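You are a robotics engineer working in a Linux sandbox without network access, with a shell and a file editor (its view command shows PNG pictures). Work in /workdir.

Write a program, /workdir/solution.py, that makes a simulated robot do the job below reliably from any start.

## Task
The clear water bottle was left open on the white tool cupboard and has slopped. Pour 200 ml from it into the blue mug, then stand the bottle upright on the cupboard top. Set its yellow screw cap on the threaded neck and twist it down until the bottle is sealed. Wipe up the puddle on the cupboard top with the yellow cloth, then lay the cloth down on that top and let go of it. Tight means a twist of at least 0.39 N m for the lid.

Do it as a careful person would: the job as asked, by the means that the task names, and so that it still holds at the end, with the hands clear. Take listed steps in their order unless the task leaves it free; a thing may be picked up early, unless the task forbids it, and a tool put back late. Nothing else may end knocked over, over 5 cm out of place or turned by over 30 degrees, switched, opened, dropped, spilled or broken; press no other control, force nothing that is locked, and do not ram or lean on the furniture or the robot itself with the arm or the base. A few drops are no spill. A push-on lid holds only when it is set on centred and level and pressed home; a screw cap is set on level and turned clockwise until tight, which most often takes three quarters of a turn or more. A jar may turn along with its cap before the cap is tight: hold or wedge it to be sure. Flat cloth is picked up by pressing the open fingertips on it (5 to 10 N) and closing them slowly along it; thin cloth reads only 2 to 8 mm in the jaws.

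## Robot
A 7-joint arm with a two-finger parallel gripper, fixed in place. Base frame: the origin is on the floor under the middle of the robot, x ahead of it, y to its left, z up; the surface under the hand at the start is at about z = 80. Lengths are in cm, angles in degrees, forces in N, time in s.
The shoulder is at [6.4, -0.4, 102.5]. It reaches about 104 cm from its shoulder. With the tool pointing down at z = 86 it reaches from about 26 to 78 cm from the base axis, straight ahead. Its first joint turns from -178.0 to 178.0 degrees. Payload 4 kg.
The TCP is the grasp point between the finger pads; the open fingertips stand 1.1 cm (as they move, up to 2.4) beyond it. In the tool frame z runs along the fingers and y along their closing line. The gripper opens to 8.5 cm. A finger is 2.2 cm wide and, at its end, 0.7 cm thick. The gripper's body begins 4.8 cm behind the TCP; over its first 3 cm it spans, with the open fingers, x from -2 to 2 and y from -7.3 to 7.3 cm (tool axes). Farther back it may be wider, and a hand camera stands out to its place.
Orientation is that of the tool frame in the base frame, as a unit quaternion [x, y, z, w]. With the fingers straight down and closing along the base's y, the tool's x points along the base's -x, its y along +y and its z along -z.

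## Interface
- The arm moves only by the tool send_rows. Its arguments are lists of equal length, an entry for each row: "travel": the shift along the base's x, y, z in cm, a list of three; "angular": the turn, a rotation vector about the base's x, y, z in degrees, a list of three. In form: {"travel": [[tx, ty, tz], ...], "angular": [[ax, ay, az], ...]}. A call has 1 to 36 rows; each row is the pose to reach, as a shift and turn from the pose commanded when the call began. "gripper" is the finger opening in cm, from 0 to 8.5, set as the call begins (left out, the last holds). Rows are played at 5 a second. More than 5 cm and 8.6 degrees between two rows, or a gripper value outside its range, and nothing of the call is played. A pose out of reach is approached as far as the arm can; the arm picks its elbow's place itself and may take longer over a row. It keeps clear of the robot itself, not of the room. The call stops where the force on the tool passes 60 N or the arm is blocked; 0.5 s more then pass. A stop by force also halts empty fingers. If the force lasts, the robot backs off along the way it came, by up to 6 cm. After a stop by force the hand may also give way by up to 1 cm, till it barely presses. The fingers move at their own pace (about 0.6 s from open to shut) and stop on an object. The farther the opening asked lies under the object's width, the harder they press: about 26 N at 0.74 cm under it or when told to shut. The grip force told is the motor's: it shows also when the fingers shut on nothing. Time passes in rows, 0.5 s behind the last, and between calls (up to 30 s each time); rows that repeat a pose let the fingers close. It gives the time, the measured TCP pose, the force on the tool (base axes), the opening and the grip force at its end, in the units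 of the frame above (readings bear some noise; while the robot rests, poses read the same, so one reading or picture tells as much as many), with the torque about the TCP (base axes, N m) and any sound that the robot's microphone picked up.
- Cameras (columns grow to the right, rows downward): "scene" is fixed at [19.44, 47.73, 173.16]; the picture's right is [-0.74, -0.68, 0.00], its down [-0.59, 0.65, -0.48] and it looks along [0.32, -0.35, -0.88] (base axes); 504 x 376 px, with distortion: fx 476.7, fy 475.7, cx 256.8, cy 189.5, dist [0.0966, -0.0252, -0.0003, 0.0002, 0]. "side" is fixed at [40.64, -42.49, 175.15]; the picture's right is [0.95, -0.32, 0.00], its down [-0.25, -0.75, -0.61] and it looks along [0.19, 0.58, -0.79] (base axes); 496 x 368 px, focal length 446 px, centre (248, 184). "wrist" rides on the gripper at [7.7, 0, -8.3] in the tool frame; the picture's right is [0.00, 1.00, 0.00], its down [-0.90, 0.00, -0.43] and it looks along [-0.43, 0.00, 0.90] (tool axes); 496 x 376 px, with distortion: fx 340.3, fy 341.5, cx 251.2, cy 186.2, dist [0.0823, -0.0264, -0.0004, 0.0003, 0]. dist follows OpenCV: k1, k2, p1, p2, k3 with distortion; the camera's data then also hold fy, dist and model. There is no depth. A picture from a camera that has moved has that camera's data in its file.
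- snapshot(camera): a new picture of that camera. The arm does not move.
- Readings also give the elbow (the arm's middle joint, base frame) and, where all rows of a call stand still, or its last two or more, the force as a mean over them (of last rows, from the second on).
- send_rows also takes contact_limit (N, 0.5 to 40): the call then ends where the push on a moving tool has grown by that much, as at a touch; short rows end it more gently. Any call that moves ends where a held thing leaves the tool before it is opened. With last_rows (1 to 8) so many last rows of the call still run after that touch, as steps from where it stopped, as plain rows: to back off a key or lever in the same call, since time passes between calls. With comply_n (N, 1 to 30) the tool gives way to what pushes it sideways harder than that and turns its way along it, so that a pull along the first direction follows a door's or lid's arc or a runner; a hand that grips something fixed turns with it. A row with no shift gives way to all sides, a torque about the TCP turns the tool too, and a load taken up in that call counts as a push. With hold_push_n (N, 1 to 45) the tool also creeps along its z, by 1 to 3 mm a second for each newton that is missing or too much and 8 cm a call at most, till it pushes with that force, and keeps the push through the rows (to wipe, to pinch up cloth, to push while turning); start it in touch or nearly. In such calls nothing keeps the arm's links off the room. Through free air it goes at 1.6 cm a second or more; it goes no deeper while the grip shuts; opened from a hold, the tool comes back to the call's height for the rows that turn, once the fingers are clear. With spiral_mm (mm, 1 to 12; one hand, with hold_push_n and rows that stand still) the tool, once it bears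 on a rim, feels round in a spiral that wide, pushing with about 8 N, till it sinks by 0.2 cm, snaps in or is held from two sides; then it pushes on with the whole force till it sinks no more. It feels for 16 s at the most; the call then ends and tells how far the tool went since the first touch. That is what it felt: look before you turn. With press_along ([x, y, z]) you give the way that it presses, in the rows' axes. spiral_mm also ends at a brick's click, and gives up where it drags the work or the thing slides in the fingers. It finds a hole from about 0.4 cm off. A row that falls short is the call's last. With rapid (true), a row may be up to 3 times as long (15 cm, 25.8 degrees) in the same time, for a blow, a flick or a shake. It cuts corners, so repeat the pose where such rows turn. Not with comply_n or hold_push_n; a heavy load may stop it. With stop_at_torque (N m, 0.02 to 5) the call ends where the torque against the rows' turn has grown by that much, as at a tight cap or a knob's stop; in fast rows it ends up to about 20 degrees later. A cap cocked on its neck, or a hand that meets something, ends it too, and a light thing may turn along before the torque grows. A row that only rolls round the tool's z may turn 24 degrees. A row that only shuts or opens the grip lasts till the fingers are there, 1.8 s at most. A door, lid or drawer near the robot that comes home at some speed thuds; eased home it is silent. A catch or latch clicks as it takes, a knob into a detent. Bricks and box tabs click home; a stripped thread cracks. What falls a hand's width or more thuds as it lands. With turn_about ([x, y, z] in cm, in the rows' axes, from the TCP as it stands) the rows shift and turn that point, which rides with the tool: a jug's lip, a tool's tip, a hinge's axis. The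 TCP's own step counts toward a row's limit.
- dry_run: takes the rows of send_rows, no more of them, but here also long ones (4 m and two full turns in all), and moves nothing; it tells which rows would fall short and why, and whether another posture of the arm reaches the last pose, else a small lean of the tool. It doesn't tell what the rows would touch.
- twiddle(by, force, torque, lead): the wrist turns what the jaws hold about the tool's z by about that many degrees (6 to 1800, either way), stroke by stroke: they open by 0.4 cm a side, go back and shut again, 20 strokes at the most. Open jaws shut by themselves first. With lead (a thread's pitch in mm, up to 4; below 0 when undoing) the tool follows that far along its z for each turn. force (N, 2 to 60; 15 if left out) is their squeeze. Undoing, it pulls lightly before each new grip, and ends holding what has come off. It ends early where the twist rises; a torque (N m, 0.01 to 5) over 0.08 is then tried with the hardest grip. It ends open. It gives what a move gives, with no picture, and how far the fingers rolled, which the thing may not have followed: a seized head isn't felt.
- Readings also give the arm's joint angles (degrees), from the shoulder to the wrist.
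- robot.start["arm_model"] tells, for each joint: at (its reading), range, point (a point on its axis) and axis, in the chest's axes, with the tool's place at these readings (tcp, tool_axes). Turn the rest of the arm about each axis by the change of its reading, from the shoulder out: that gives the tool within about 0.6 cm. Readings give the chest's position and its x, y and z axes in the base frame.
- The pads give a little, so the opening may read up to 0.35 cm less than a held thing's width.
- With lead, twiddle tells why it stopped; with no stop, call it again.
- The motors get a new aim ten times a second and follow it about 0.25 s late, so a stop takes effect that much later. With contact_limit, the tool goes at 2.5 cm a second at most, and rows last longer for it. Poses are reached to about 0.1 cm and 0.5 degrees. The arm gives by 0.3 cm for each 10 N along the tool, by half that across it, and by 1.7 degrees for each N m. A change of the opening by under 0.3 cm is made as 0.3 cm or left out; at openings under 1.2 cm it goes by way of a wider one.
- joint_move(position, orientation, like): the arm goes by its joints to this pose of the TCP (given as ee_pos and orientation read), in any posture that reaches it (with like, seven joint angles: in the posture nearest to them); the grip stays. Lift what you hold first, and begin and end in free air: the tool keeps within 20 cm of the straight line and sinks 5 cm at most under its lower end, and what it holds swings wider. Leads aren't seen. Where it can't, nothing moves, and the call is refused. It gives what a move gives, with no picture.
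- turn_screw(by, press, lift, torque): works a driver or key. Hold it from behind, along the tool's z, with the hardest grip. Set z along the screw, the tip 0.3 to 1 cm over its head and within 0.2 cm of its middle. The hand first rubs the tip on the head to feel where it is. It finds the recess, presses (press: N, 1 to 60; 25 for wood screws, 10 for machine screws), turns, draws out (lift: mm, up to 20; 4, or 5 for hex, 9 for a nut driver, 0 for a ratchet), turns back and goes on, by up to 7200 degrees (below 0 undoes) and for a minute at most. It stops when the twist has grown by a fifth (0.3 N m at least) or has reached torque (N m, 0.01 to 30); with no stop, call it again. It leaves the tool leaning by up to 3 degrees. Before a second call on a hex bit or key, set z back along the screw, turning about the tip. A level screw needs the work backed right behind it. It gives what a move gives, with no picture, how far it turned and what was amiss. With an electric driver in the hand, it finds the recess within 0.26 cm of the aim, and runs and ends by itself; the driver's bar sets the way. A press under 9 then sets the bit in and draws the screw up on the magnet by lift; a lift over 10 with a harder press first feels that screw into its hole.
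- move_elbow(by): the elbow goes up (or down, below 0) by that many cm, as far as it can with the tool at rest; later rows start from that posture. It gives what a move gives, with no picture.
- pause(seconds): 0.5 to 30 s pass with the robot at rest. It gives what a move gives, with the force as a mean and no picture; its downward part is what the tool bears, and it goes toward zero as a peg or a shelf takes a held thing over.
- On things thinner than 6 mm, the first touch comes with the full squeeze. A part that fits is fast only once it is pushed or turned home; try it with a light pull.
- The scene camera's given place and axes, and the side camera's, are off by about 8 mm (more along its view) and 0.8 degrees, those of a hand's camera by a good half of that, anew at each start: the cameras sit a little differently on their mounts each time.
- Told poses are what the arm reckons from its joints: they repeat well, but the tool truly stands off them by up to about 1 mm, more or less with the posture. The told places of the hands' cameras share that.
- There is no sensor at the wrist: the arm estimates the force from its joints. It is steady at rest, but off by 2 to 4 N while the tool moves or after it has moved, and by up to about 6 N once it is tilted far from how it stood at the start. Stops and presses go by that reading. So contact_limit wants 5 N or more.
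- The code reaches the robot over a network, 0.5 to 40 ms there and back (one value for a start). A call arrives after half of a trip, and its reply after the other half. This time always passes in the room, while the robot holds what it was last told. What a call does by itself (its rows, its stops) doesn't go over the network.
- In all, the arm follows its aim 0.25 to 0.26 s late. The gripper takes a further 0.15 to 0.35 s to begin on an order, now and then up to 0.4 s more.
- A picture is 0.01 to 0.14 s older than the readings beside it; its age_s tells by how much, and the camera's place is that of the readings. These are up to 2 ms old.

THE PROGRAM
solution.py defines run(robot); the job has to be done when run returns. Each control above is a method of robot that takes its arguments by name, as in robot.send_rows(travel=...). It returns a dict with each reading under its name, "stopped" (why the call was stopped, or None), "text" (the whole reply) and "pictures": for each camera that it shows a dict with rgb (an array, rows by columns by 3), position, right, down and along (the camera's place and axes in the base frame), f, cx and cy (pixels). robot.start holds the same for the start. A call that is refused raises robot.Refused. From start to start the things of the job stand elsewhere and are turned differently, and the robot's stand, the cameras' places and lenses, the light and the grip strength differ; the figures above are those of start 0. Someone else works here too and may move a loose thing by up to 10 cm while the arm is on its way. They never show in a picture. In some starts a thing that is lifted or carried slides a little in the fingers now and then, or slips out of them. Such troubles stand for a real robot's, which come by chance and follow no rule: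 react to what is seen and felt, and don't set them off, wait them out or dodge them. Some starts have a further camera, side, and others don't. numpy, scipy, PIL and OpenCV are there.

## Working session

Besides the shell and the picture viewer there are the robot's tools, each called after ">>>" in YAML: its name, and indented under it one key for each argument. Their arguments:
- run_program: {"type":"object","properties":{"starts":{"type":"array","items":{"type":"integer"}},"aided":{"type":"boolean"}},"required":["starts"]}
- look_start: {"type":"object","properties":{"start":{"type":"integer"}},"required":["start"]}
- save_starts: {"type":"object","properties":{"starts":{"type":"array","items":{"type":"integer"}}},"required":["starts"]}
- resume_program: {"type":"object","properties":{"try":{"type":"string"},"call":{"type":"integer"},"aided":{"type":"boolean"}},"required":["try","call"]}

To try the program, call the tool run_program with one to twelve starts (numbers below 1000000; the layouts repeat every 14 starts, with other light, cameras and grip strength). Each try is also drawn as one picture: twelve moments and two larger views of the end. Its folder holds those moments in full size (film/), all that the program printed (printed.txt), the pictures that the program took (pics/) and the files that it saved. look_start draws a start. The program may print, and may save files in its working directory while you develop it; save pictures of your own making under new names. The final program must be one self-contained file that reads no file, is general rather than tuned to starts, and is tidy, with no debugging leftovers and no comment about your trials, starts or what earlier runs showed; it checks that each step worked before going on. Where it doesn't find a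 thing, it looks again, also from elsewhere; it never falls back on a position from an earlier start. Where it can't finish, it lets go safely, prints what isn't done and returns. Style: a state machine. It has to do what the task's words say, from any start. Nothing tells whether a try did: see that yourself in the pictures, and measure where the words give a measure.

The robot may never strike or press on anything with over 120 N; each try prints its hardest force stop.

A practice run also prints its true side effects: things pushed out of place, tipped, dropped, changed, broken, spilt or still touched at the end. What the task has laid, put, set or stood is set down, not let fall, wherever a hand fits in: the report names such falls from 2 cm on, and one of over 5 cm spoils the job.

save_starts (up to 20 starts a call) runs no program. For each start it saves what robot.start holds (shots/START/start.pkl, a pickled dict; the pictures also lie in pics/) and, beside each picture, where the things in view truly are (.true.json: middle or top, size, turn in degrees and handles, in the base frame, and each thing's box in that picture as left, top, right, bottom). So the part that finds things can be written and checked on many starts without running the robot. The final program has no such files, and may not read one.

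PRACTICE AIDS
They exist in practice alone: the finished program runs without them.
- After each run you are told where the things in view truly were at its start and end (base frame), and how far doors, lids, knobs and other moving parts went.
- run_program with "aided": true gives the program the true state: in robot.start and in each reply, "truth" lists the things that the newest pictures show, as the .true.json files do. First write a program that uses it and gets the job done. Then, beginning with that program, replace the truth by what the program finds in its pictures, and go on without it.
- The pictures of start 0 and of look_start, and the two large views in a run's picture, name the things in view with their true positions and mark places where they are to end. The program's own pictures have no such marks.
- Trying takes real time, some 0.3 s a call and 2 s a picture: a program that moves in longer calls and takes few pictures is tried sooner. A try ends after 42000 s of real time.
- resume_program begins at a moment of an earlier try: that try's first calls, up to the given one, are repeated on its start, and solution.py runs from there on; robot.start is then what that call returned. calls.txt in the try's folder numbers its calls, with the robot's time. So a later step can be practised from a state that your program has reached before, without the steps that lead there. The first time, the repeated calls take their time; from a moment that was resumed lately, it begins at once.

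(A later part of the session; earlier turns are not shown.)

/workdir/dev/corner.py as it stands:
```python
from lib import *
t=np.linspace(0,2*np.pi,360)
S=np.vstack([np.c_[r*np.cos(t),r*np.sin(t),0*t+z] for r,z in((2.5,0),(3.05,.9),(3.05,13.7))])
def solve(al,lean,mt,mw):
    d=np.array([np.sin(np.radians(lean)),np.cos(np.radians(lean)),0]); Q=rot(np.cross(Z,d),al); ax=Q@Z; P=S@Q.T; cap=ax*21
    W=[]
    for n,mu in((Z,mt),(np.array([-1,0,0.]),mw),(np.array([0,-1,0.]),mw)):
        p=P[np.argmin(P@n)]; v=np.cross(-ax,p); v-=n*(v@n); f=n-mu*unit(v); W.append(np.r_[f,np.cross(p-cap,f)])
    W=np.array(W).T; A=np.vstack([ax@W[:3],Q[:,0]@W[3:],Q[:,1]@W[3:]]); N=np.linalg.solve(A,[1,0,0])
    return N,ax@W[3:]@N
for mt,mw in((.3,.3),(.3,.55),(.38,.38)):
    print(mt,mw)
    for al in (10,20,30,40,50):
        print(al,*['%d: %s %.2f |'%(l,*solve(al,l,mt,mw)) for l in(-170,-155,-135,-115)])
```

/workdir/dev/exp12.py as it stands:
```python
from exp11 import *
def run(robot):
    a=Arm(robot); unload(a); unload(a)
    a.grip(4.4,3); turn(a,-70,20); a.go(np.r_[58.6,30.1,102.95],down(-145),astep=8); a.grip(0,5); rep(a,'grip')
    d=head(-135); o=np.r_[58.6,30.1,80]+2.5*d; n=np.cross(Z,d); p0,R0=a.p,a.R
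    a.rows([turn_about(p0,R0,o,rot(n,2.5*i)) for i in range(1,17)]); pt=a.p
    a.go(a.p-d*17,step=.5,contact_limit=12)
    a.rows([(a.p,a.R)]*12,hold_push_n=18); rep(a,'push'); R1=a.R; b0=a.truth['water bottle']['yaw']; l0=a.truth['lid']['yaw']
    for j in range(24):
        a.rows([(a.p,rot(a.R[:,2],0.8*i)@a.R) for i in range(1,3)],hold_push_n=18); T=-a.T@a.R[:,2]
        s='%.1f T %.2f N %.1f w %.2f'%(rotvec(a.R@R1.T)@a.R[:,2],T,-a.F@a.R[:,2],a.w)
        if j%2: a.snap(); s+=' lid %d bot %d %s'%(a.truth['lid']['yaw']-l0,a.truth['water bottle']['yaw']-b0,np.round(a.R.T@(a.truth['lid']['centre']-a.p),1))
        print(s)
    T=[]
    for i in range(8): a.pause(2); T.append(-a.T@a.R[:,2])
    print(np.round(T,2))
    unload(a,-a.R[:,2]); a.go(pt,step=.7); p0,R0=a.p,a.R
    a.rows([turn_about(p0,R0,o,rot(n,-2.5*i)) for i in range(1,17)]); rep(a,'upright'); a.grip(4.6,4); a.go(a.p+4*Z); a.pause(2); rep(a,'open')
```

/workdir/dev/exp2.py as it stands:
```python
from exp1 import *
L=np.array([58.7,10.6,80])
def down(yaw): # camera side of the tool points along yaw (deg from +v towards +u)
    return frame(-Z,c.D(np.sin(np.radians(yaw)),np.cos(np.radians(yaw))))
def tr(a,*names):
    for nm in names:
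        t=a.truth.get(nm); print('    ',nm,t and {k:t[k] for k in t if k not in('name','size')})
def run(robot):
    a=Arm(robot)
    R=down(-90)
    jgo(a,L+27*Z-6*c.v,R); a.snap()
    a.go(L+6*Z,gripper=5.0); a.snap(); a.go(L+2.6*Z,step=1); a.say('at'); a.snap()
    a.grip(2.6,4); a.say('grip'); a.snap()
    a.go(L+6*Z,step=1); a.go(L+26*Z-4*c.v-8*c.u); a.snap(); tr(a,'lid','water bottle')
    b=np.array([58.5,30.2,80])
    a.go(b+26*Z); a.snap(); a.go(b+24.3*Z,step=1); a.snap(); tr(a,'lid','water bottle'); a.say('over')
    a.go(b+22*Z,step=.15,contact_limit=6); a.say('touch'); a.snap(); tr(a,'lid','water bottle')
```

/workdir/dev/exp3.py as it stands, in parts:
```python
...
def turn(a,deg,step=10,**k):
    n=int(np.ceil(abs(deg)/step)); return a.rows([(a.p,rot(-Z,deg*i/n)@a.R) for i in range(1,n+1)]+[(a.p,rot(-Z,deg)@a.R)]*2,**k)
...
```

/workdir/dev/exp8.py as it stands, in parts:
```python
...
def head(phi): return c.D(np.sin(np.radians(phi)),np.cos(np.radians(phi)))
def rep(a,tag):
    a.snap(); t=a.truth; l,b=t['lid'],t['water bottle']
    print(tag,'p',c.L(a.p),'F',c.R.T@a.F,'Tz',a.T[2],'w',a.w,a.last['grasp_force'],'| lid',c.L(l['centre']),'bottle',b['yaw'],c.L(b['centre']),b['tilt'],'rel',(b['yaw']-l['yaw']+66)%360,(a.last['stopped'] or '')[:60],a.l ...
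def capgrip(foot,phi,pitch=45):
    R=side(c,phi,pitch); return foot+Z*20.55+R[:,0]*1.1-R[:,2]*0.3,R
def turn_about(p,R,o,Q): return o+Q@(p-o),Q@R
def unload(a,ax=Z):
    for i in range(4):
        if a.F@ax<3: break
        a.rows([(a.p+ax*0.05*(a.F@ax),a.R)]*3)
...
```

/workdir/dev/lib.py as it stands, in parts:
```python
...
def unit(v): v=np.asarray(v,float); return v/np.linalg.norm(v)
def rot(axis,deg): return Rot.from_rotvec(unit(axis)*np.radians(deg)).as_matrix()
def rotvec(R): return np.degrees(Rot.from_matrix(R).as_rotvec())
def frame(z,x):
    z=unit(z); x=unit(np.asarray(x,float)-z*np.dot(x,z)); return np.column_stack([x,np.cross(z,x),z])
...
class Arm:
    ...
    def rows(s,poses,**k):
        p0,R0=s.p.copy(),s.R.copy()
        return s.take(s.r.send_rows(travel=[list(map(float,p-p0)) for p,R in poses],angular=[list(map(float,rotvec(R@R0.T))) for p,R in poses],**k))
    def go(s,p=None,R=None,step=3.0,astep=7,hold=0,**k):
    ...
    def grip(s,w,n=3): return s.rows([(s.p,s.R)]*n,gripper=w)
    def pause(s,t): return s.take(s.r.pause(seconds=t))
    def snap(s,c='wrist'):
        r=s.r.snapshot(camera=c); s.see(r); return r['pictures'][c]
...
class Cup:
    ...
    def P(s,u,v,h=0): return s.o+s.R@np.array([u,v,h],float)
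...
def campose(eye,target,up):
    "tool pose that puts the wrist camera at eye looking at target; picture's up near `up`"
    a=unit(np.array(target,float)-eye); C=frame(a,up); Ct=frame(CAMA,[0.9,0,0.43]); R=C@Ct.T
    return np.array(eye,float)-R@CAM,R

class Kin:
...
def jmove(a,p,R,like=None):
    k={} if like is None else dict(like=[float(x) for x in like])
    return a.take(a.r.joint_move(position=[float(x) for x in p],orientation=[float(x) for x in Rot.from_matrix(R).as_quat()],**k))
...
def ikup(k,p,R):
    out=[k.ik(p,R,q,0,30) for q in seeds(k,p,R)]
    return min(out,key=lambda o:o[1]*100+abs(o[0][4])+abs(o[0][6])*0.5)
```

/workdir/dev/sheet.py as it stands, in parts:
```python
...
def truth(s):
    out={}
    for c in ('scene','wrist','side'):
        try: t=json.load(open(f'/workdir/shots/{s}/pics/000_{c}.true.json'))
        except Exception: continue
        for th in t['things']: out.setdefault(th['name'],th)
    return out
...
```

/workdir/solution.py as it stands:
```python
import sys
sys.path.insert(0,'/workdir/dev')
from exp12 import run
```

```bash
cd /workdir; cat >> dev/corner.py <<'E'
from scipy.optimize import least_squares
def single(al,lean,mt,mw):
    d=np.array([np.sin(np.radians(lean)),np.cos(np.radians(lean)),0]); Q=rot(np.cross(Z,d),al); ax=Q@Z; P=S@Q.T; cap=ax*21
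    ns=[Z,np.array([-1,0,0.])]; ps=[P[np.argmin(P@n)] for n in ns]
    def f(x,full=False):
        w=-ax+x[2]*Q[:,0]+x[3]*Q[:,1]; v0=x[4]*ax; F=np.zeros(3); M=np.zeros(3); r=[]
        for n,mu,p,N in zip(ns,(mt,mw),ps,x[:2]):
            v=v0+np.cross(w,p-cap); r.append(v@n); v=v-n*(v@n); g=N*(n-mu*v/np.sqrt(v@v+1e-3)); F+=g; M+=np.cross(p-cap,g)
        return (M@ax,np.cross(w,-cap)[1]) if full else r+[F@ax-1,M@Q[:,0],M@Q[:,1]]
    s=least_squares(f,[1,.3,0,0,0]); return f(s.x,True)+(s.cost,)
print('single wall: T/N (cm), drift along v (cm/rad)')
for mt,mw in((.3,.55),(.36,.36)):
    for al in (8,12,16,20,25):
        print(al,*['%d: %.2f %.1f %.0e|'%(l,*single(al,l,mt,mw)) for l in(-175,-160,-145,-130,-115)])
E
python3 dev/corner.py | tail -11
```

```text
single wall: T/N (cm), drift along v (cm/rad)
8 -175: 1.10 1.3 5e-27| -160: 1.17 0.7 6e-29| -145: 1.20 -0.1 1e-29| -130: 1.19 -0.8 2e-30| -115: 1.12 -1.6 3e-21|
12 -175: 0.91 2.2 7e-31| -160: 1.05 1.6 1e-29| -145: 1.15 0.7 2e-21| -130: 1.21 -0.2 5e-31| -115: 1.23 -1.2 3e-30|
16 -175: 0.66 2.7 2e-29| -160: 0.80 2.6 2e-30| -145: 0.97 2.3 2e-29| -130: 1.17 1.1 1e-29| -115: 1.27 -0.6 4e-31|
20 -175: 0.45 2.9 5e-31| -160: 0.58 2.8 2e-22| -145: 0.71 2.8 3e-27| -130: 0.89 2.7 7e-21| -115: 1.22 1.4 2e-30|
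25 -175: 0.19 3.9 2e-24| -160: 0.33 3.2 1e-25| -145: 0.47 3.0 1e-28| -130: 0.63 2.9 2e-29| -115: 0.83 2.9 3e-24|
8 -175: 1.23 0.8 2e-30| -160: 1.28 0.2 1e-22| -145: 1.27 -0.5 1e-27| -130: 1.20 -1.2 1e-22| -115: 1.08 -1.8 7e-31|
12 -175: 1.11 1.4 5e-21| -160: 1.22 0.8 8e-24| -145: 1.27 -0.0 2e-30| -130: 1.27 -0.8 4e-29| -115: 1.21 -1.6 4e-30|
16 -175: 0.92 2.1 1e-30| -160: 1.08 1.6 3e-29| -145: 1.22 0.7 1e-30| -130: 1.30 -0.3 1e-29| -115: 1.28 -1.3 9e-21|
20 -175: 0.69 2.6 5e-27| -160: 0.85 2.4 3e-29| -145: 1.05 2.0 3e-25| -130: 1.25 0.6 5e-30| -115: 1.34 -0.9 2e-30|
25 -175: 0.42 3.2 7e-30| -160: 0.57 2.9 2e-26| -145: 0.74 2.7 2e-29| -130: 0.97 2.5 1e-29| -115: 1.32 0.2 1e-30|
```

```bash
cd /workdir; cat > dev/exp13.py <<'E'
from exp8 import *
def rep(a,tag):
    a.snap(); t=a.truth; l,b=t['lid'],t['water bottle']; K=np.array(l['centre']); B=np.array(b['centre']); foot=c.L(B+(B-K)*10.65/10.4)
    print(tag,'F',np.round(c.R.T@a.F,1),'Tz',a.T[2],'w',a.w,'| lid',l['yaw'],np.round(a.R.T@(K-a.p),1),'bot',b['yaw'],np.round(foot[:2],1),b['tilt'],'rel',(b['yaw']-l['yaw']+66)%360,(a.last['stopped'] or '')[:30],a.last.get('sound',''))
def run(robot):
    a=Arm(robot); unload(a)
    a.grip(4.6,3); a.go(a.p+5*Z)
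    p,R=capgrip(np.r_[58.6,30.1,80],40); jgo(a,p-6*R[:,2],R); a.go(p,step=1.5); a.grip(0,5); a.go(a.p+Z,step=.5)
    p,R=capgrip(c.P(-7.6,8,0.6),40); a.go(p,R,step=1.5,astep=4); a.go(a.p-1.2*Z,step=.2,contact_limit=5); rep(a,'down')
    a.grip(4.4,3); a.go(a.p+3*Z); a.grip(2.5,4); rep(a,'over')
    K=np.array(a.truth['lid']['centre']); K[2]=101.7; p=K-2.35*R[:,2]+1.1*R[:,0]
    a.go(p+.5*Z,R); a.go(p-.5*Z,step=.15,contact_limit=6)
    d=head(-135); o=K*[1,1,0]+80*Z+2.5*d; n=np.cross(Z,d)
    a.rows([(a.p,a.R)]*6,hold_push_n=12,press_along=[0,0,-1]); p0,R0=a.p,a.R
    a.rows([turn_about(p0,R0,o,rot(n,i)) for i in range(1,13)],hold_push_n=12,press_along=[0,0,-1]); rep(a,'tilt'); ax=rot(n,12)@Z
    a.rows([(a.p,a.R)]*20,hold_push_n=45,press_along=list(-ax)); rep(a,'push')
    for j in range(6):
        K=a.p+2.35*a.R[:,2]-1.1*a.R[:,0]
        a.rows([turn_about(a.p,a.R,K,rot(-ax,1.5*i)) for i in range(1,6)],hold_push_n=45,press_along=list(-ax)); rep(a,' twist')
    T=[a.T[2]]
    for i in range(5): a.pause(2); T.append(a.T[2])
    print(np.array(T)); a.rows([(a.p,a.R)]*12,hold_push_n=10,press_along=list(-ax)); p0,R0=a.p,a.R
    a.rows([turn_about(p0,R0,o,rot(n,-i)) for i in range(1,12)],hold_push_n=10,press_along=[0,0,-1]); rep(a,'untilt')
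    unload(a); a.go(a.p+2*Z); rep(a,'off'); a.snap('scene')
E
sed -i 's/exp12/exp13/' solution.py
```

```text
(no output)
```

>>> resume_program:
  try: "010_start0"
  call: 69
  aided: true

```text
start 0: the program ran to its end; ended at 184 s after 48 calls; force stops 0; side effects: none; picture: runs/021_start0/film.png
truly, at the start (base frame, cm): water bottle middle [65.1, 31.9, 90.6], turned 70.0 degrees; mug middle [52.3, 46.0, 84.7], turned -53.0 degrees; tool cupboard top top [64.8, 11.0, 80.0], turned -45.0 degrees; microfibre cloth middle [42.5, 23.0, 80.3], its own corners [[58.9, 22.7, 80.5], [43.4, 38.9, 80.3], [27.0, 23.4, 80.4], [42.4, 7.2, 80.3]], 100% lying open
truly, at the end (base frame, cm): water bottle middle [64.3, 22.2, 90.7], turned 42.0 degrees; mug middle [52.3, 46.0, 84.7], turned -53.0 degrees; tool cupboard top top [64.8, 11.0, 80.0], turned -45.0 degrees; microfibre cloth middle [42.5, 23.0, 80.3], its own corners [[58.9, 22.7, 80.5], [43.4, 38.9, 80.3], [27.0, 23.4, 80.4], [42.4, 7.2, 80.3]], 100% lying open; lid middle [64.3, 22.1, 101.0], turned -140.0 degrees; top left parts cabinet drawer middle [72.5, 18.2, 103.4], slid to 0.0 (shut 0.0, open 12.5); middle left parts cabinet drawer middle [72.5, 18.2, 93.7], slid to 0.0 (shut 0.0, open 12.5); top second parts cabinet drawer middle [79.4, 11.3, 103.4], slid to 0.0 (shut 0.0, open 12.5); middle second parts cabinet drawer middle [79.4, 11.3, 93.7], slid to 0.0 (shut 0.0, open 12.5); bottom left parts cabinet drawer middle [72.5, 18.2, 84.0], slid to 0.0 (shut 0.0, open 12.5); top third parts cabinet drawer middle [86.2, 4.4, 103.4], slid to 0.0 (shut 0.0, open 12.5); bottom second parts cabinet drawer middle [79.4, 11.3, 84.0], slid to 0.0 (shut 0.0, open 12.5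); middle third parts cabinet drawer middle [86.2, 4.4, 93.7], slid to 0.0 (shut 0.0, open 12.5); angle bracket middle [86.3, 4.5, 93.9], turned -135.0 degrees; bottom third parts cabinet drawer middle [86.2, 4.4, 84.0], slid to 0.0 (shut 0.0, open 12.5); top right parts cabinet drawer middle [93.1, -2.4, 103.4], slid to 0.0 (shut 0.0, open 12.5)
truly, parts that move: top left parts cabinet drawer slides from 0 (shut) to 125 (open) mm: 0 at the start, 0 to 0 on the way, 0 at the end; middle left parts cabinet drawer slides from 0 (shut) to 125 (open) mm: 0 at the start, 0 to 0 on the way, 0 at the end; bottom left parts cabinet drawer slides from 0 (shut) to 125 (open) mm: 0 at the start, 0 to 0 on the way, 0 at the end; top second parts cabinet drawer slides from 0 (shut) to 125 (open) mm: 0 at the start, 0 to 0 on the way, 0 at the end; middle second parts cabinet drawer slides from 0 (shut) to 125 (open) mm: 0 at the start, 0 to 0 on the way, 0 at the end; bottom second parts cabinet drawer slides from 0 (shut) to 125 (open) mm: 0 at the start, 0 to 0 on the way, 0 at the end; top third parts cabinet drawer slides from 0 (shut) to 125 (open) mm: 0 at the start, 0 to 0 on the way, 0 at the end; middle third parts cabinet drawer slides from 0 (shut) to 125 (open) mm: 0 at the start, 0 to 0 on the way, 0 at the end
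j t 125.7 p [ 54.9   29.76 105.78] F [1.6 0.8 0. ] T [0.11 0.32 0.13] w 4.56 0.0 q [ 44.7  15.8  -1.1 103.2  52.6  36.  -77.6] None 
STOPPED stopped in row 4: the force on the tool changed by as much as was asked; the commanded pose now lies on the row's line, as far along as the tool got
down F [-2.8 -0.1 -1.5] Tz -0.04 w 3.12 | lid -110.0 [-0.9  0.  -0. ] bot 67.0 [-8.6  8.3] 1 rel 243.0 stopped in row 4: the force on 
over F [-1.9  2.  -0.9] Tz -0.17 w 2.47 | lid -109.0 [-3.3 -0.2  2.5] bot 67.0 [-8.7  8.3] 0 rel 242.0  
STOPPED stopped in row 7: the force on the tool changed by as much as was asked; the commanded pose now lies on the row's line, as far along as the tool got
tilt F [-0.8 -0.1 11.8] Tz 0.13 w 2.52 | lid -110.0 [-1.6  0.   2.8] bot 67.0 [-8.9  8.4] 12 rel 243.0  
push F [-1.  -1.3 40.9] Tz -0.04 w 2.16 | lid -111.0 [-1.6 -0.2  2.8] bot 67.0 [-8.7  8.4] 9 rel 244.0  
 twist F [ 0.6 -3.8 47.8] Tz 0.46 w 2.45 | lid -118.0 [-1.6 -0.2  2.7] bot 64.0 [-8.5  8.3] 9 rel 248.0  
 twist F [-1.1 -2.4 48. ] Tz 0.07 w 2.45 | lid -124.0 [-1.6 -0.3  2.7] bot 58.0 [-8.6  8.1] 10 rel 248.0  
 twist F [-4.4 -2.8 46.6] Tz 0.15 w 2.57 | lid -129.0 [-1.6 -0.8  2.6] bot 53.0 [-8.4  8. ] 11 rel 248.0  
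 twist F [-1.8 -1.8 42.6] Tz 0.36 w 2.81 | lid -134.0 [-1.6 -0.9  2.6] bot 48.0 [-8.4  7.9] 11 rel 248.0  
 twist F [0.6 0.1 5.1] Tz 0.24 w 2.57 | lid -140.0 [-1.7 -1.1  2.6] bot 42.0 [-8.4  7.6] 11 rel 248.0 stopped in row 5: the held thi 
 twist F [-1.   0.7 38.6] Tz 0.34 w 2.76 | lid -140.0 [-1.6 -1.2  2.5] bot 42.0 [-8.2  7.6] 10 rel 248.0  
[0.34 0.28 0.26 0.29 0.24 0.26]
untilt F [-1.1  0.6 13.4] Tz 0.08 w 2.57 | lid -140.0 [-1.6 -1.2  2.6] bot 43.0 [-8.3  7.5] 8 rel 249.0  
off F [-0.4 -0.1 -1.5] Tz 0.15 w 2.52 | lid -140.0 [-2.8  1.9  4.2] bot 42.0 [-8.1  7.6] 0 rel 248.0
```

```bash
cd /workdir; cat > dev/exp14.py <<'E'
from lib import *
def run(robot):
    a=Arm(robot); k=Kin(robot.start); c=Cup(a.truth['tool cupboard top'])
    R=frame(-Z,-c.u); p=c.P(-4,-4.6,2.6)
    q,er=ikup(k,p+14*Z,R); jmove(a,p+14*Z,R,q); a.go(p+4*Z,gripper=6); a.go(p,step=1); o=[]
    for w in (2.8,2.5,0):
        a.grip(w,6); o.append((a.w,a.last['grasp_force']))
    a.grip(6,3); a.go(p+5*Z)
    for i in range(2): a.grip(0,6); o.append((a.w,a.last['grasp_force']))
    print('GRIP',o)
E
sed -i 's/exp13/exp14/' solution.py
```

```text
(no output)
```

>>> run_program:
  starts: [7,14,4,3]
  aided: true

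```text
start 7: the program ran to its end; ended at 18 s after 10 calls; force stops 0; side effects: none; picture: runs/022_start7/film.png
truly, at the start (base frame, cm): water bottle middle [63.5, 32.7, 90.6], turned -74.0 degrees; mug middle [47.7, 44.2, 84.7], turned 158.0 degrees; tool cupboard top top [61.2, 14.6, 80.0], turned -45.0 degrees; microfibre cloth middle [39.0, 26.5, 80.3], its own corners [[55.3, 26.3, 80.5], [39.9, 42.5, 80.3], [23.4, 26.9, 80.4], [38.9, 10.7, 80.3]], 100% lying open
truly, at the end (base frame, cm): water bottle middle [63.5, 32.7, 90.6], turned -74.0 degrees; mug middle [47.7, 44.2, 84.7], turned 158.0 degrees; tool cupboard top top [61.2, 14.6, 80.0], turned -45.0 degrees; microfibre cloth middle [39.0, 26.5, 80.3], its own corners [[55.3, 26.3, 80.5], [39.9, 42.5, 80.3], [23.4, 26.9, 80.4], [38.9, 10.7, 80.3]], 100% lying open; lid middle [55.0, 14.1, 80.6], turned 135.0 degrees; nut middle [68.2, 19.2, 91.3], turned -110.0 degrees; nut middle [68.2, 19.2, 81.6], turned -110.0 degrees; bottom left parts cabinet drawer middle [69.0, 21.7, 84.0], slid to 0.0 (shut 0.0, open 12.5); middle left parts cabinet drawer middle [69.0, 21.7, 93.7], slid to -0.0 (shut 0.0, open 12.5); washer middle [75.0, 12.3, 91.0], turned -110.0 degrees; washer middle [75.0, 12.3, 81.3], turned -110.0 degrees; bottom second parts cabinet drawer middle [75.9, 14.8, 84.0], slid to 0.0 (shut 0.0, open 12.5); middle second parts cabinet drawer middle [75.9, 14.8, 93.7], slid to 0.0 (shut 0.0, open 12.5); top left parts cabinet drawer middle [69.0, 21.7, 103.4], slid to 0.0 (shut 0.0, open 12.5); top second parts cabinet drawer middle [75.9, 14.8, 103.4], slid to 0.0 (shut 0.0, open 12.5); masking tape middle [69.3, -8.5, 81.2], turned 135.0 degrees
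truly, parts that move: middle left parts cabinet drawer slides from 0 (shut) to 125 (open) mm: 0 at the start, 0 to 0 on the way, -0 at the end; top left parts cabinet drawer slides from 0 (shut) to 125 (open) mm: 0 at the start, 0 to 0 on the way, 0 at the end; bottom left parts cabinet drawer slides from 0 (shut) to 125 (open) mm: 0 at the start, 0 to 0 on the way, 0 at the end; middle second parts cabinet drawer slides from 0 (shut) to 125 (open) mm: 0 at the start, 0 to 0 on the way, 0 at the end; top second parts cabinet drawer slides from 0 (shut) to 125 (open) mm: 0 at the start, 0 to 0 on the way, 0 at the end; bottom second parts cabinet drawer slides from 0 (shut) to 125 (open) mm: 0 at the start, 0 to 0 on the way, 0 at the end; middle third parts cabinet drawer slides from 0 (shut) to 125 (open) mm: 0 at the start, 0 to 0 on the way, 0 at the end; bottom third parts cabinet drawer slides from 0 (shut) to 125 (open) mm: 0 at the start, 0 to 0 on the way, 0 at the end
GRIP [(3.12, 15.4), (3.12, 15.7), (3.12, 26.1), (0.0, 21.6), (0.0, 20.6)]

start 14: the program ran to its end; ended at 19 s after 10 calls; force stops 1, the hardest at 60 N; side effects: none; picture: runs/022_start14/film.png
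truly, at the start (base frame, cm): water bottle middle [65.1, 31.9, 90.6], turned 70.0 degrees; mug middle [52.3, 46.0, 84.7], turned -53.0 degrees; tool cupboard top top [64.8, 11.0, 80.0], turned -45.0 degrees; microfibre cloth middle [42.5, 23.0, 80.3], its own corners [[58.9, 22.7, 80.5], [43.4, 38.9, 80.3], [27.0, 23.4, 80.4], [42.4, 7.2, 80.3]], 100% lying open
truly, at the end (base frame, cm): water bottle middle [65.1, 31.9, 90.6], turned 70.0 degrees; mug middle [52.3, 46.0, 84.7], turned -53.0 degrees; tool cupboard top top [64.8, 11.0, 80.0], turned -45.0 degrees; microfibre cloth middle [42.5, 23.0, 80.3], its own corners [[58.9, 22.7, 80.5], [43.4, 38.9, 80.3], [27.0, 23.4, 80.4], [42.4, 7.2, 80.3]], 100% lying open; lid middle [58.9, 10.8, 80.6], turned 136.0 degrees; nut middle [71.7, 15.6, 91.3], turned -110.0 degrees; nut middle [71.7, 15.6, 81.6], turned -110.0 degrees; bottom left parts cabinet drawer middle [72.5, 18.2, 84.0], slid to 0.0 (shut 0.0, open 12.5); middle left parts cabinet drawer middle [72.5, 18.2, 93.7], slid to 0.0 (shut 0.0, open 12.5); washer middle [78.6, 8.8, 91.0], turned -110.0 degrees; washer middle [78.6, 8.8, 81.3], turned -110.0 degrees; bottom second parts cabinet drawer middle [79.4, 11.3, 84.0], slid to 0.0 (shut 0.0, open 12.5); middle second parts cabinet drawer middle [79.4, 11.3, 93.7], slid to 0.0 (shut 0.0, open 12.5); top left parts cabinet drawer middle [72.5, 18.2, 103.4], slid to 0.0 (shut 0.0, open 12.5); top second parts cabinet drawer middle [79.4, 11.3, 103.4], slid to 0.0 (shut 0.0, open 12.5); masking tape middle [72.8, -12.0, 81.2], turned 135.0 degrees
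truly, parts that move: middle left parts cabinet drawer slides from 0 (shut) to 125 (open) mm: 0 at the start, 0 to 0 on the way, 0 at the end; top left parts cabinet drawer slides from 0 (shut) to 125 (open) mm: 0 at the start, 0 to 0 on the way, 0 at the end; bottom left parts cabinet drawer slides from 0 (shut) to 125 (open) mm: 0 at the start, 0 to 0 on the way, 0 at the end; middle second parts cabinet drawer slides from 0 (shut) to 125 (open) mm: 0 at the start, 0 to 0 on the way, 0 at the end; top second parts cabinet drawer slides from 0 (shut) to 125 (open) mm: 0 at the start, 0 to 0 on the way, 0 at the end; bottom second parts cabinet drawer slides from 0 (shut) to 125 (open) mm: 0 at the start, 0 to 0 on the way, 0 at the end; middle third parts cabinet drawer slides from 0 (shut) to 125 (open) mm: 0 at the start, 0 to 0 on the way, 0 at the end; bottom third parts cabinet drawer slides from 0 (shut) to 125 (open) mm: 0 at the start, 0 to 0 on the way, 0 at the end
STOPPED stopped in row 3: the force on the tool passed its limit at 60 N (the readings are from after the stop); the commanded pose is now the measured one
GRIP [(3.16, 16.9), (3.16, 24.4), (3.16, 30.4), (0.0, 24.7), (0.0, 24.9)]

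start 4: the program crashed; ended at 3 s after 2 calls; force stops 0; side effects: none; picture: runs/022_start4/film.png
truly, at the start (base frame, cm): water bottle middle [57.6, 32.0, 90.6], turned 70.0 degrees; mug middle [44.0, 38.8, 84.7], turned 140.0 degrees; tool cupboard top top [61.2, 7.5, 80.0], turned -45.0 degrees; microfibre cloth middle [39.0, 19.4, 80.3], its own corners [[55.3, 19.2, 80.5], [39.9, 35.4, 80.3], [23.4, 19.9, 80.4], [38.9, 3.7, 80.3]], 100% lying open; top left parts cabinet drawer middle [69.0, 14.6, 103.4], slid to 0.0 (shut 0.0, open 12.5); middle left parts cabinet drawer middle [69.0, 14.6, 93.7], slid to 0.0 (shut 0.0, open 12.5); nut middle [68.2, 12.1, 91.3], turned -110.0 degrees; lid middle [55.2, 7.1, 80.6], turned 135.0 degrees; top second parts cabinet drawer middle [75.9, 7.8, 103.4], slid to 0.0 (shut 0.0, open 12.5); bottom left parts cabinet drawer middle [69.0, 14.6, 84.0], slid to 0.0 (shut 0.0, open 12.5)
truly, at the end (base frame, cm): water bottle middle [57.6, 32.0, 90.6], turned 70.0 degrees; mug middle [44.0, 38.8, 84.7], turned 140.0 degrees; tool cupboard top top [61.2, 7.5, 80.0], turned -45.0 degrees; microfibre cloth middle [39.0, 19.4, 80.3], its own corners [[55.3, 19.2, 80.5], [39.9, 35.4, 80.3], [23.4, 19.9, 80.4], [38.9, 3.7, 80.3]], 100% lying open; lid middle [55.2, 7.1, 80.6], turned 135.0 degrees; nut middle [68.2, 12.1, 81.6], turned -110.0 degrees; nut middle [68.2, 12.1, 91.3], turned -110.0 degrees; bottom left parts cabinet drawer middle [69.0, 14.6, 84.0], slid to 0.0 (shut 0.0, open 12.5); middle left parts cabinet drawer middle [69.0, 14.6, 93.7], slid to -0.0 (shut 0.0, open 12.5); nut middle [70.4, 17.7, 81.6], turned -135.0 degrees; washer middle [75.0, 5.2, 81.3], turned -110.0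 degrees; washer middle [75.0, 5.2, 91.0], turned -110.0 degrees; bottom second parts cabinet drawer middle [75.9, 7.8, 84.0], slid to 0.0 (shut 0.0, open 12.5); middle second parts cabinet drawer middle [75.9, 7.8, 93.7], slid to 0.0 (shut 0.0, open 12.5); washer middle [77.2, 10.8, 81.3], turned -135.0 degrees; top left parts cabinet drawer middle [69.0, 14.6, 103.4], slid to 0.0 (shut 0.0, open 12.5)
truly, parts that move: top left parts cabinet drawer slides from 0 (shut) to 125 (open) mm: 0 at the start, 0 to 0 on the way, 0 at the end; middle left parts cabinet drawer slides from 0 (shut) to 125 (open) mm: 0 at the start, 0 to 0 on the way, -0 at the end; top second parts cabinet drawer slides from 0 (shut) to 125 (open) mm: 0 at the start, 0 to 0 on the way, 0 at the end; bottom left parts cabinet drawer slides from 0 (shut) to 125 (open) mm: 0 at the start, 0 to 0 on the way, 0 at the end; middle second parts cabinet drawer slides from 0 (shut) to 125 (open) mm: 0 at the start, 0 to 0 on the way, 0 at the end; bottom second parts cabinet drawer slides from 0 (shut) to 125 (open) mm: 0 at the start, 0 to 0 on the way, 0 at the end
SHORT t 3.3 p [55.73  5.25 85.8 ] F [1.8 0.2 1.6] T [-0.18  0.25  0.04] w 6.05 0.1 q [  5.5  36.8  -0.7  91.3   0.6  51.8 128.6] None 
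Traceback (most recent call last):
  File "/workdir/dev/exp14.py", line 5, in run
    q,er=ikup(k,p+14*Z,R); jmove(a,p+14*Z,R,q); a.go(p+4*Z,gripper=6); a.go(p,step=1); o=[]
                                                ~~~~^^^^^^^^^^^^^^^^^
  File "/workdir/dev/lib.py", line 35, in go
    if not r['stopped'] and 'hold_push_n' not in k and np.linalg.norm(s.p-p)>2: s.say('SHORT'); raise RuntimeError('fell short')
                                                                                                ^^^^^^^^^^^^^^^^^^^^^^^^^^^^^^^^
RuntimeError: fell short

start 3: the program ran to its end; ended at 20 s after 10 calls; force stops 0; side effects: none; picture: runs/022_start3/film.png
truly, at the start (base frame, cm): water bottle middle [60.6, 31.2, 90.6], turned -95.0 degrees; mug middle [47.4, 46.4, 84.7], turned -9.0 degrees; tool cupboard top top [61.2, 14.6, 80.0], turned -45.0 degrees; microfibre cloth middle [39.0, 26.5, 80.3], its own corners [[55.3, 26.3, 80.5], [39.9, 42.5, 80.3], [23.4, 26.9, 80.4], [38.9, 10.7, 80.3]], 100% lying open; top left parts cabinet drawer middle [69.0, 21.7, 103.4], slid to 0.0 (shut 0.0, open 12.5); top second parts cabinet drawer middle [75.9, 14.8, 103.4], slid to 0.0 (shut 0.0, open 12.5); lid middle [55.2, 14.1, 80.6], turned 135.0 degrees; nut middle [68.2, 19.2, 91.3], turned -110.0 degrees; middle left parts cabinet drawer middle [69.0, 21.7, 93.7], slid to 0.0 (shut 0.0, open 12.5)
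truly, at the end (base frame, cm): water bottle middle [60.6, 31.2, 90.6], turned -95.0 degrees; mug middle [47.4, 46.4, 84.7], turned -9.0 degrees; tool cupboard top top [61.2, 14.6, 80.0], turned -45.0 degrees; microfibre cloth middle [39.0, 26.5, 80.3], its own corners [[55.3, 26.3, 80.5], [39.9, 42.5, 80.3], [23.4, 26.9, 80.4], [38.9, 10.7, 80.3]], 100% lying open; lid middle [55.1, 14.1, 80.6], turned 135.0 degrees; nut middle [68.2, 19.2, 81.6], turned -110.0 degrees; bottom left parts cabinet drawer middle [69.0, 21.7, 84.0], slid to 0.0 (shut 0.0, open 12.5); middle left parts cabinet drawer middle [69.0, 21.7, 93.7], slid to 0.0 (shut 0.0, open 12.5); bottom second parts cabinet drawer middle [75.9, 14.8, 84.0], slid to 0.0 (shut 0.0, open 12.5); middle second parts cabinet drawer middle [75.9, 14.8, 93.7], slid to 0.0 (shut 0.0, open 12.5); top left parts cabinet drawer middle [69.0, 21.7, 103.4], slid to 0.0 (shut 0.0, open 12.5); top second parts cabinet drawer middle [75.9, 14.8, 103.4], slid to 0.0 (shut 0.0, open 12.5); masking tape middle [69.3, -8.5, 81.2], turned 135.0 degrees; bottom third parts cabinet drawer middle [82.7, 8.0, 84.0], slid to 0.0 (shut 0.0, open 12.5); middle third parts cabinet drawer middle [82.7, 8.0, 93.7], slid to 0.0 (shut 0.0, open 12.5); top third parts cabinet drawer middle [82.7, 8.0, 103.4], slid to 0.0 (shut 0.0, open 12.5)
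truly, parts that move: top left parts cabinet drawer slides from 0 (shut) to 125 (open) mm: 0 at the start, 0 to 0 on the way, 0 at the end; top second parts cabinet drawer slides from 0 (shut) to 125 (open) mm: 0 at the start, 0 to 0 on the way, 0 at the end; middle left parts cabinet drawer slides from 0 (shut) to 125 (open) mm: 0 at the start, 0 to 0 on the way, 0 at the end; bottom left parts cabinet drawer slides from 0 (shut) to 125 (open) mm: 0 at the start, 0 to 0 on the way, 0 at the end; middle second parts cabinet drawer slides from 0 (shut) to 125 (open) mm: 0 at the start, 0 to 0 on the way, 0 at the end; bottom second parts cabinet drawer slides from 0 (shut) to 125 (open) mm: 0 at the start, 0 to 0 on the way, 0 at the end; middle third parts cabinet drawer slides from 0 (shut) to 125 (open) mm: 0 at the start, 0 to 0 on the way, 0 at the end; top third parts cabinet drawer slides from 0 (shut) to 125 (open) mm: 0 at the start, 0 to 0 on the way, 0 at the end
GRIP [(3.16, 17.0), (3.13, 25.7), (3.13, 43.0), (0.0, 35.0), (0.0, 35.4)]
```

```bash
cd /workdir; cat runs/022_start4/calls.txt; cat runs/022_start14/calls.txt; ls runs/022_start4 runs/022_start4/film
```

```text
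1 2.0 s joint_move
2 3.3 s send_rows
1 2.5 s joint_move
2 3.5 s send_rows
3 6.8 s send_rows
4 9.1 s send_rows
5 10.8 s send_rows
6 12.4 s send_rows
7 14.2 s send_rows
8 15.1 s send_rows
9 17.8 s send_rows
10 19.5 s send_rows
runs/022_start4:
calls.txt
film
film.png
pics
printed.txt
solution.py

runs/022_start4/film:
00_0s.png
01_0s.png
02_0s.png
03_0s.png
04_0s.png
05_0s.png
06_3s.png
07_3s.png
08_3s.png
09_3s.png
10_3s.png
11_3s.png
```

View /workdir/runs/022_start4/film.png

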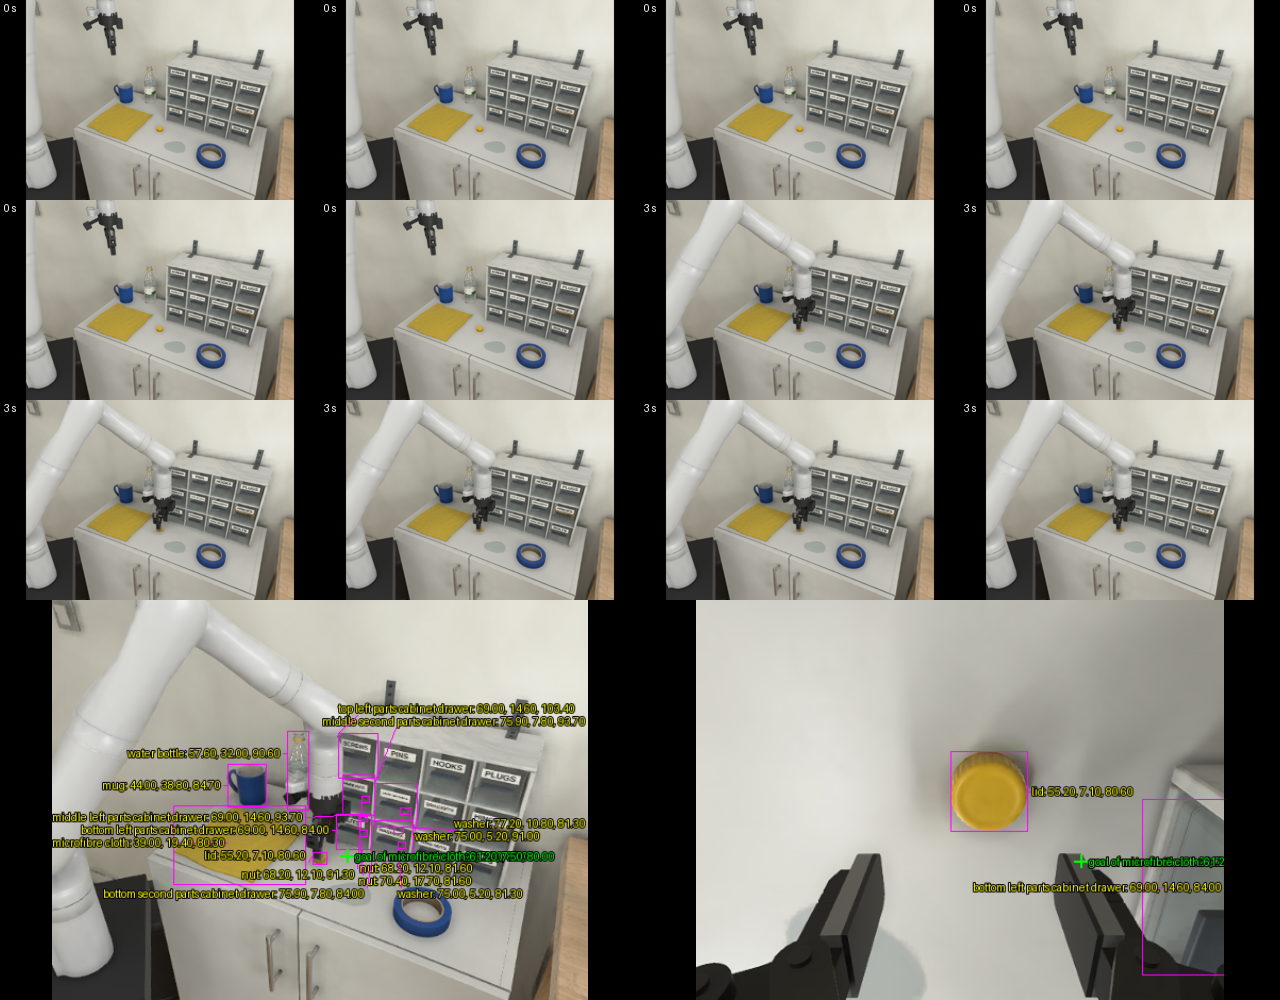

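```bash
cd /workdir; cat > dev/exp12.py <<'E'
from exp11 import *
def ang(a,name,al):
    y=np.radians(a.truth[name]['yaw']); h=np.array([np.cos(y),np.sin(y),0]); ax=unit(np.array(a.truth['lid']['centre'])-a.truth['water bottle']['centre'])
    x=h-Z*(h@ax)/ax[2]; x=a.R.T@x; return np.degrees(np.arctan2(x[1],x[0]))
def run(robot):
    a=Arm(robot); unload(a); unload(a)
    a.grip(4.4,3); turn(a,-70,20); a.go(np.r_[58.6,30.1,102.8],down(-155),astep=8); a.grip(0,5); rep(a,'grip')
    d=head(-135); o=np.r_[58.6,30.1,80]+2.5*d; n=np.cross(Z,d); p0,R0=a.p,a.R
    a.rows([turn_about(p0,R0,o,rot(n,2.5*i)) for i in range(1,17)]); pt=a.p
    a.go(a.p-d*17,step=.5,contact_limit=12); N=24
    a.rows([(a.p,a.R)]*12,hold_push_n=N); rep(a,'push'); R1=a.R; l0=ang(a,'lid',40); b0=ang(a,'water bottle',40)
    for j in range(14):
        a.rows([(a.p,rot(a.R[:,2],1*i)@a.R) for i in range(1,6)],hold_push_n=N); T=-a.T@a.R[:,2]; a.snap()
        l=(ang(a,'lid',40)-l0+180)%360-180; b=(ang(a,'water bottle',40)-b0+180)%360-180
        print('%.1f T %.2f F %s w %.2f padslip %.1f rel+ %.1f tilt %d'%(rotvec(a.R@R1.T)@a.R[:,2],T,np.round(a.F@a.R,1),a.w,-l,l-b,a.truth['lid']['tilt']),np.round(a.R.T@(a.truth['lid']['centre']-a.p),1))
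    unload(a,-a.R[:,2]); a.go(pt,step=.7); p0,R0=a.p,a.R
    a.rows([turn_about(p0,R0,o,rot(n,-2.5*i)) for i in range(1,17)]); rep(a,'upright'); a.grip(4.6,4); a.go(a.p+4*Z); a.pause(2); rep(a,'open')
E
sed -i 's/exp14/exp12/' solution.py
```

```text
(no output)
```

>>> resume_program:
  try: "010_start0"
  call: 69
  aided: true

```text
start 0: the program ran to its end; ended at 176 s after 48 calls; force stops 0; side effects: none; picture: runs/023_start0/film.png
truly, at the start (base frame, cm): water bottle middle [65.1, 31.9, 90.6], turned 70.0 degrees; mug middle [52.3, 46.0, 84.7], turned -53.0 degrees; tool cupboard top top [64.8, 11.0, 80.0], turned -45.0 degrees; microfibre cloth middle [42.5, 23.0, 80.3], its own corners [[58.9, 22.7, 80.5], [43.4, 38.9, 80.3], [27.0, 23.4, 80.4], [42.4, 7.2, 80.3]], 100% lying open
truly, at the end (base frame, cm): water bottle middle [57.8, 29.3, 90.6], turned 40.0 degrees; mug middle [52.3, 46.0, 84.7], turned -53.0 degrees; tool cupboard top top [64.8, 11.0, 80.0], turned -45.0 degrees; microfibre cloth middle [42.5, 23.0, 80.3], its own corners [[58.9, 22.7, 80.5], [43.4, 38.9, 80.3], [27.0, 23.4, 80.4], [42.4, 7.2, 80.3]], 100% lying open; lid middle [57.8, 29.3, 101.0], turned -150.0 degrees; top left parts cabinet drawer middle [72.5, 18.2, 103.4], slid to 0.0 (shut 0.0, open 12.5); middle left parts cabinet drawer middle [72.5, 18.2, 93.7], slid to 0.0 (shut 0.0, open 12.5); top second parts cabinet drawer middle [79.4, 11.3, 103.4], slid to 0.0 (shut 0.0, open 12.5); bottom left parts cabinet drawer middle [72.5, 18.2, 84.0], slid to 0.0 (shut 0.0, open 12.5); middle second parts cabinet drawer middle [79.4, 11.3, 93.7], slid to 0.0 (shut 0.0, open 12.5); bottom second parts cabinet drawer middle [79.4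, 11.3, 84.0], slid to 0.0 (shut 0.0, open 12.5); top third parts cabinet drawer middle [86.2, 4.4, 103.4], slid to 0.0 (shut 0.0, open 12.5); middle third parts cabinet drawer middle [86.2, 4.4, 93.7], slid to 0.0 (shut 0.0, open 12.5); angle bracket middle [86.3, 4.5, 93.9], turned -135.0 degrees; bottom third parts cabinet drawer middle [86.2, 4.4, 84.0], slid to 0.0 (shut 0.0, open 12.5)
truly, parts that move: top left parts cabinet drawer slides from 0 (shut) to 125 (open) mm: 0 at the start, 0 to 0 on the way, 0 at the end; middle left parts cabinet drawer slides from 0 (shut) to 125 (open) mm: 0 at the start, 0 to 0 on the way, 0 at the end; bottom left parts cabinet drawer slides from 0 (shut) to 125 (open) mm: 0 at the start, 0 to 0 on the way, 0 at the end; top second parts cabinet drawer slides from 0 (shut) to 125 (open) mm: 0 at the start, 0 to 0 on the way, 0 at the end; middle second parts cabinet drawer slides from 0 (shut) to 125 (open) mm: 0 at the start, 0 to 0 on the way, 0 at the end; bottom second parts cabinet drawer slides from 0 (shut) to 125 (open) mm: 0 at the start, 0 to 0 on the way, 0 at the end; top third parts cabinet drawer slides from 0 (shut) to 125 (open) mm: 0 at the start, 0 to 0 on the way, 0 at the end; middle third parts cabinet drawer slides from 0 (shut) to 125 (open) mm: 0 at the start, 0 to 0 on the way, 0 at the end
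grip F [ 1.4 -0.1 -0.1] Tt 0.02 w 3.12 | cap in tool [0.  0.  1.7] bot [-18.    9.2  10.7] 0 rel 243.0  
STOPPED stopped in row 33: the force on the tool changed by as much as was asked; the commanded pose now lies on the row's line, as far along as the tool got
push F [ -8.5 -11.1  16.2] Tt 0.01 w 3.12 | cap in tool [ 0.1 -0.   1.7] bot [-12.6  14.4  10.1] 38 rel 242.0  
4.3 T 0.34 F [ -2.5   1.7 -25.5] w 3.12 padslip -0.2 rel+ 4.8 tilt 37 [0.2 0.  1.7]
9.0 T 0.37 F [ -3.6  -0.1 -21.4] w 3.12 padslip -0.0 rel+ 9.6 tilt 37 [0.1 0.  1.7]
13.9 T 0.44 F [ -3.4   0.6 -24.7] w 3.12 padslip 0.3 rel+ 11.8 tilt 37 [ 0.  -0.   1.6]
19.0 T 0.56 F [ -2.2   0.9 -24.8] w 3.17 padslip 0.9 rel+ 15.2 tilt 37 [ 0.1 -0.   1.6]
24.2 T 0.42 F [ -2.4  -1.4 -25.9] w 3.17 padslip 1.7 rel+ 14.9 tilt 37 [ 0.1 -0.   1.6]
29.5 T 0.31 F [ -4.    0.8 -23.2] w 3.17 padslip 1.7 rel+ 14.5 tilt 37 [0.1 0.  1.6]
34.0 T 0.38 F [ -2.    1.7 -21. ] w 3.19 padslip 2.3 rel+ 15.4 tilt 37 [-0.   0.1  1.5]
39.1 T 0.39 F [ -3.3   3.6 -24.1] w 3.24 padslip 5.4 rel+ 15.3 tilt 37 [-0.   0.   1.4]
44.0 T 0.37 F [ -1.9   3.7 -23.3] w 3.24 padslip 9.4 rel+ 15.2 tilt 36 [-0.  -0.1  1.4]
49.0 T 0.41 F [ -2.4   3.8 -24.3] w 3.24 padslip 14.4 rel+ 15.2 tilt 36 [-0.2 -0.   1.3]
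54.3 T 0.36 F [ -1.4   3.3 -23.2] w 3.24 padslip 19.6 rel+ 15.1 tilt 36 [-0.3 -0.   1.2]
59.2 T 0.28 F [ -0.9   5.5 -21.1] w 3.19 padslip 23.4 rel+ 16.1 tilt 36 [-0.3 -0.   1.2]
63.9 T 0.37 F [ -0.5   4.3 -23.1] w 3.19 padslip 27.3 rel+ 15.9 tilt 36 [-0.4  0.   1.1]
69.1 T 0.39 F [ -0.8   4.4 -19.5] w 3.19 padslip 29.4 rel+ 15.7 tilt 35 [-0.4 -0.   1. ]
upright F [-0.4 -0.7 -1.4] Tt -0.04 w 3.12 | cap in tool [-0.4  0.   1.1] bot [-17.6   8.6  11.5] 3 rel 256.0  
open F [1.1 1.2 0.3] Tt -0.06 w 4.61 | cap in tool [-0.3 -1.   5.7] bot [-17.9   8.   10.6] 0 rel 256.0
```

```bash
cd /workdir; cat > dev/exp15.py <<'E'
from exp3 import *
def cl(a,tag,cam='scene'):
    a.snap(cam); t=a.truth['microfibre cloth']; print(tag,'p',c.L(a.p),'F',a.F,'w',a.w,'cloth',c.L(t['centre']),t.get('top_z'),t.get('lies_open'),[list(np.round(c.L(p)).astype(int).tolist()) for p in t.get('own_corners',[])],(a.last['stopped'] or '')[:40])
def run(robot):
    a=Arm(robot); R=down(-150); p=c.P(-24.2,-7.3)
    jgo(a,p+12*Z,R); a.go(p+3*Z,gripper=6.5); a.go(p,step=.2,contact_limit=5); cl(a,'touch')
    a.rows([(a.p,a.R)]*5,hold_push_n=7)
    for w in (5.2,3.9,2.6,1.3,0): a.rows([(a.p,a.R)]*4,hold_push_n=7,gripper=w); print(w,a.w,a.F,a.p[2])
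    cl(a,'pinched','wrist'); a.go(a.p+6*Z,step=1); cl(a,'up6','wrist'); a.go(p+20*Z,step=2); cl(a,'up20')
    q=c.P(8.5,-9.5); a.go(q+20*Z-3*c.u,down(-180),step=2); cl(a,'over'); a.snap('side'); a.go(q+4.5*Z-3*c.u,step=1.5); a.go(a.p-4*Z,step=.2,contact_limit=5); cl(a,'down')
    z=a.p[2]; a.rows([(a.p,a.R)]*5,hold_push_n=6); z=a.p[2]
    a.rows([(np.r_[(q+(-3+.5*i)*c.u)[:2],z],a.R) for i in range(1,17)],hold_push_n=6); cl(a,'stroke','side')
    a.go(a.p+19*Z,step=2); a.go(p+20*Z,step=2); cl(a,'back'); a.snap('side')
    a.go(p+3*Z,step=1.5); a.go(a.p-3*Z,step=.2,contact_limit=5); a.grip(6,4); a.go(a.p+15*Z); cl(a,'laid'); a.snap()
    a.go(*campose(c.P(6,-20,32),q,c.v)); a.snap()
E
sed -i 's/exp12/exp15/' solution.py
```

```text
(no output)
```

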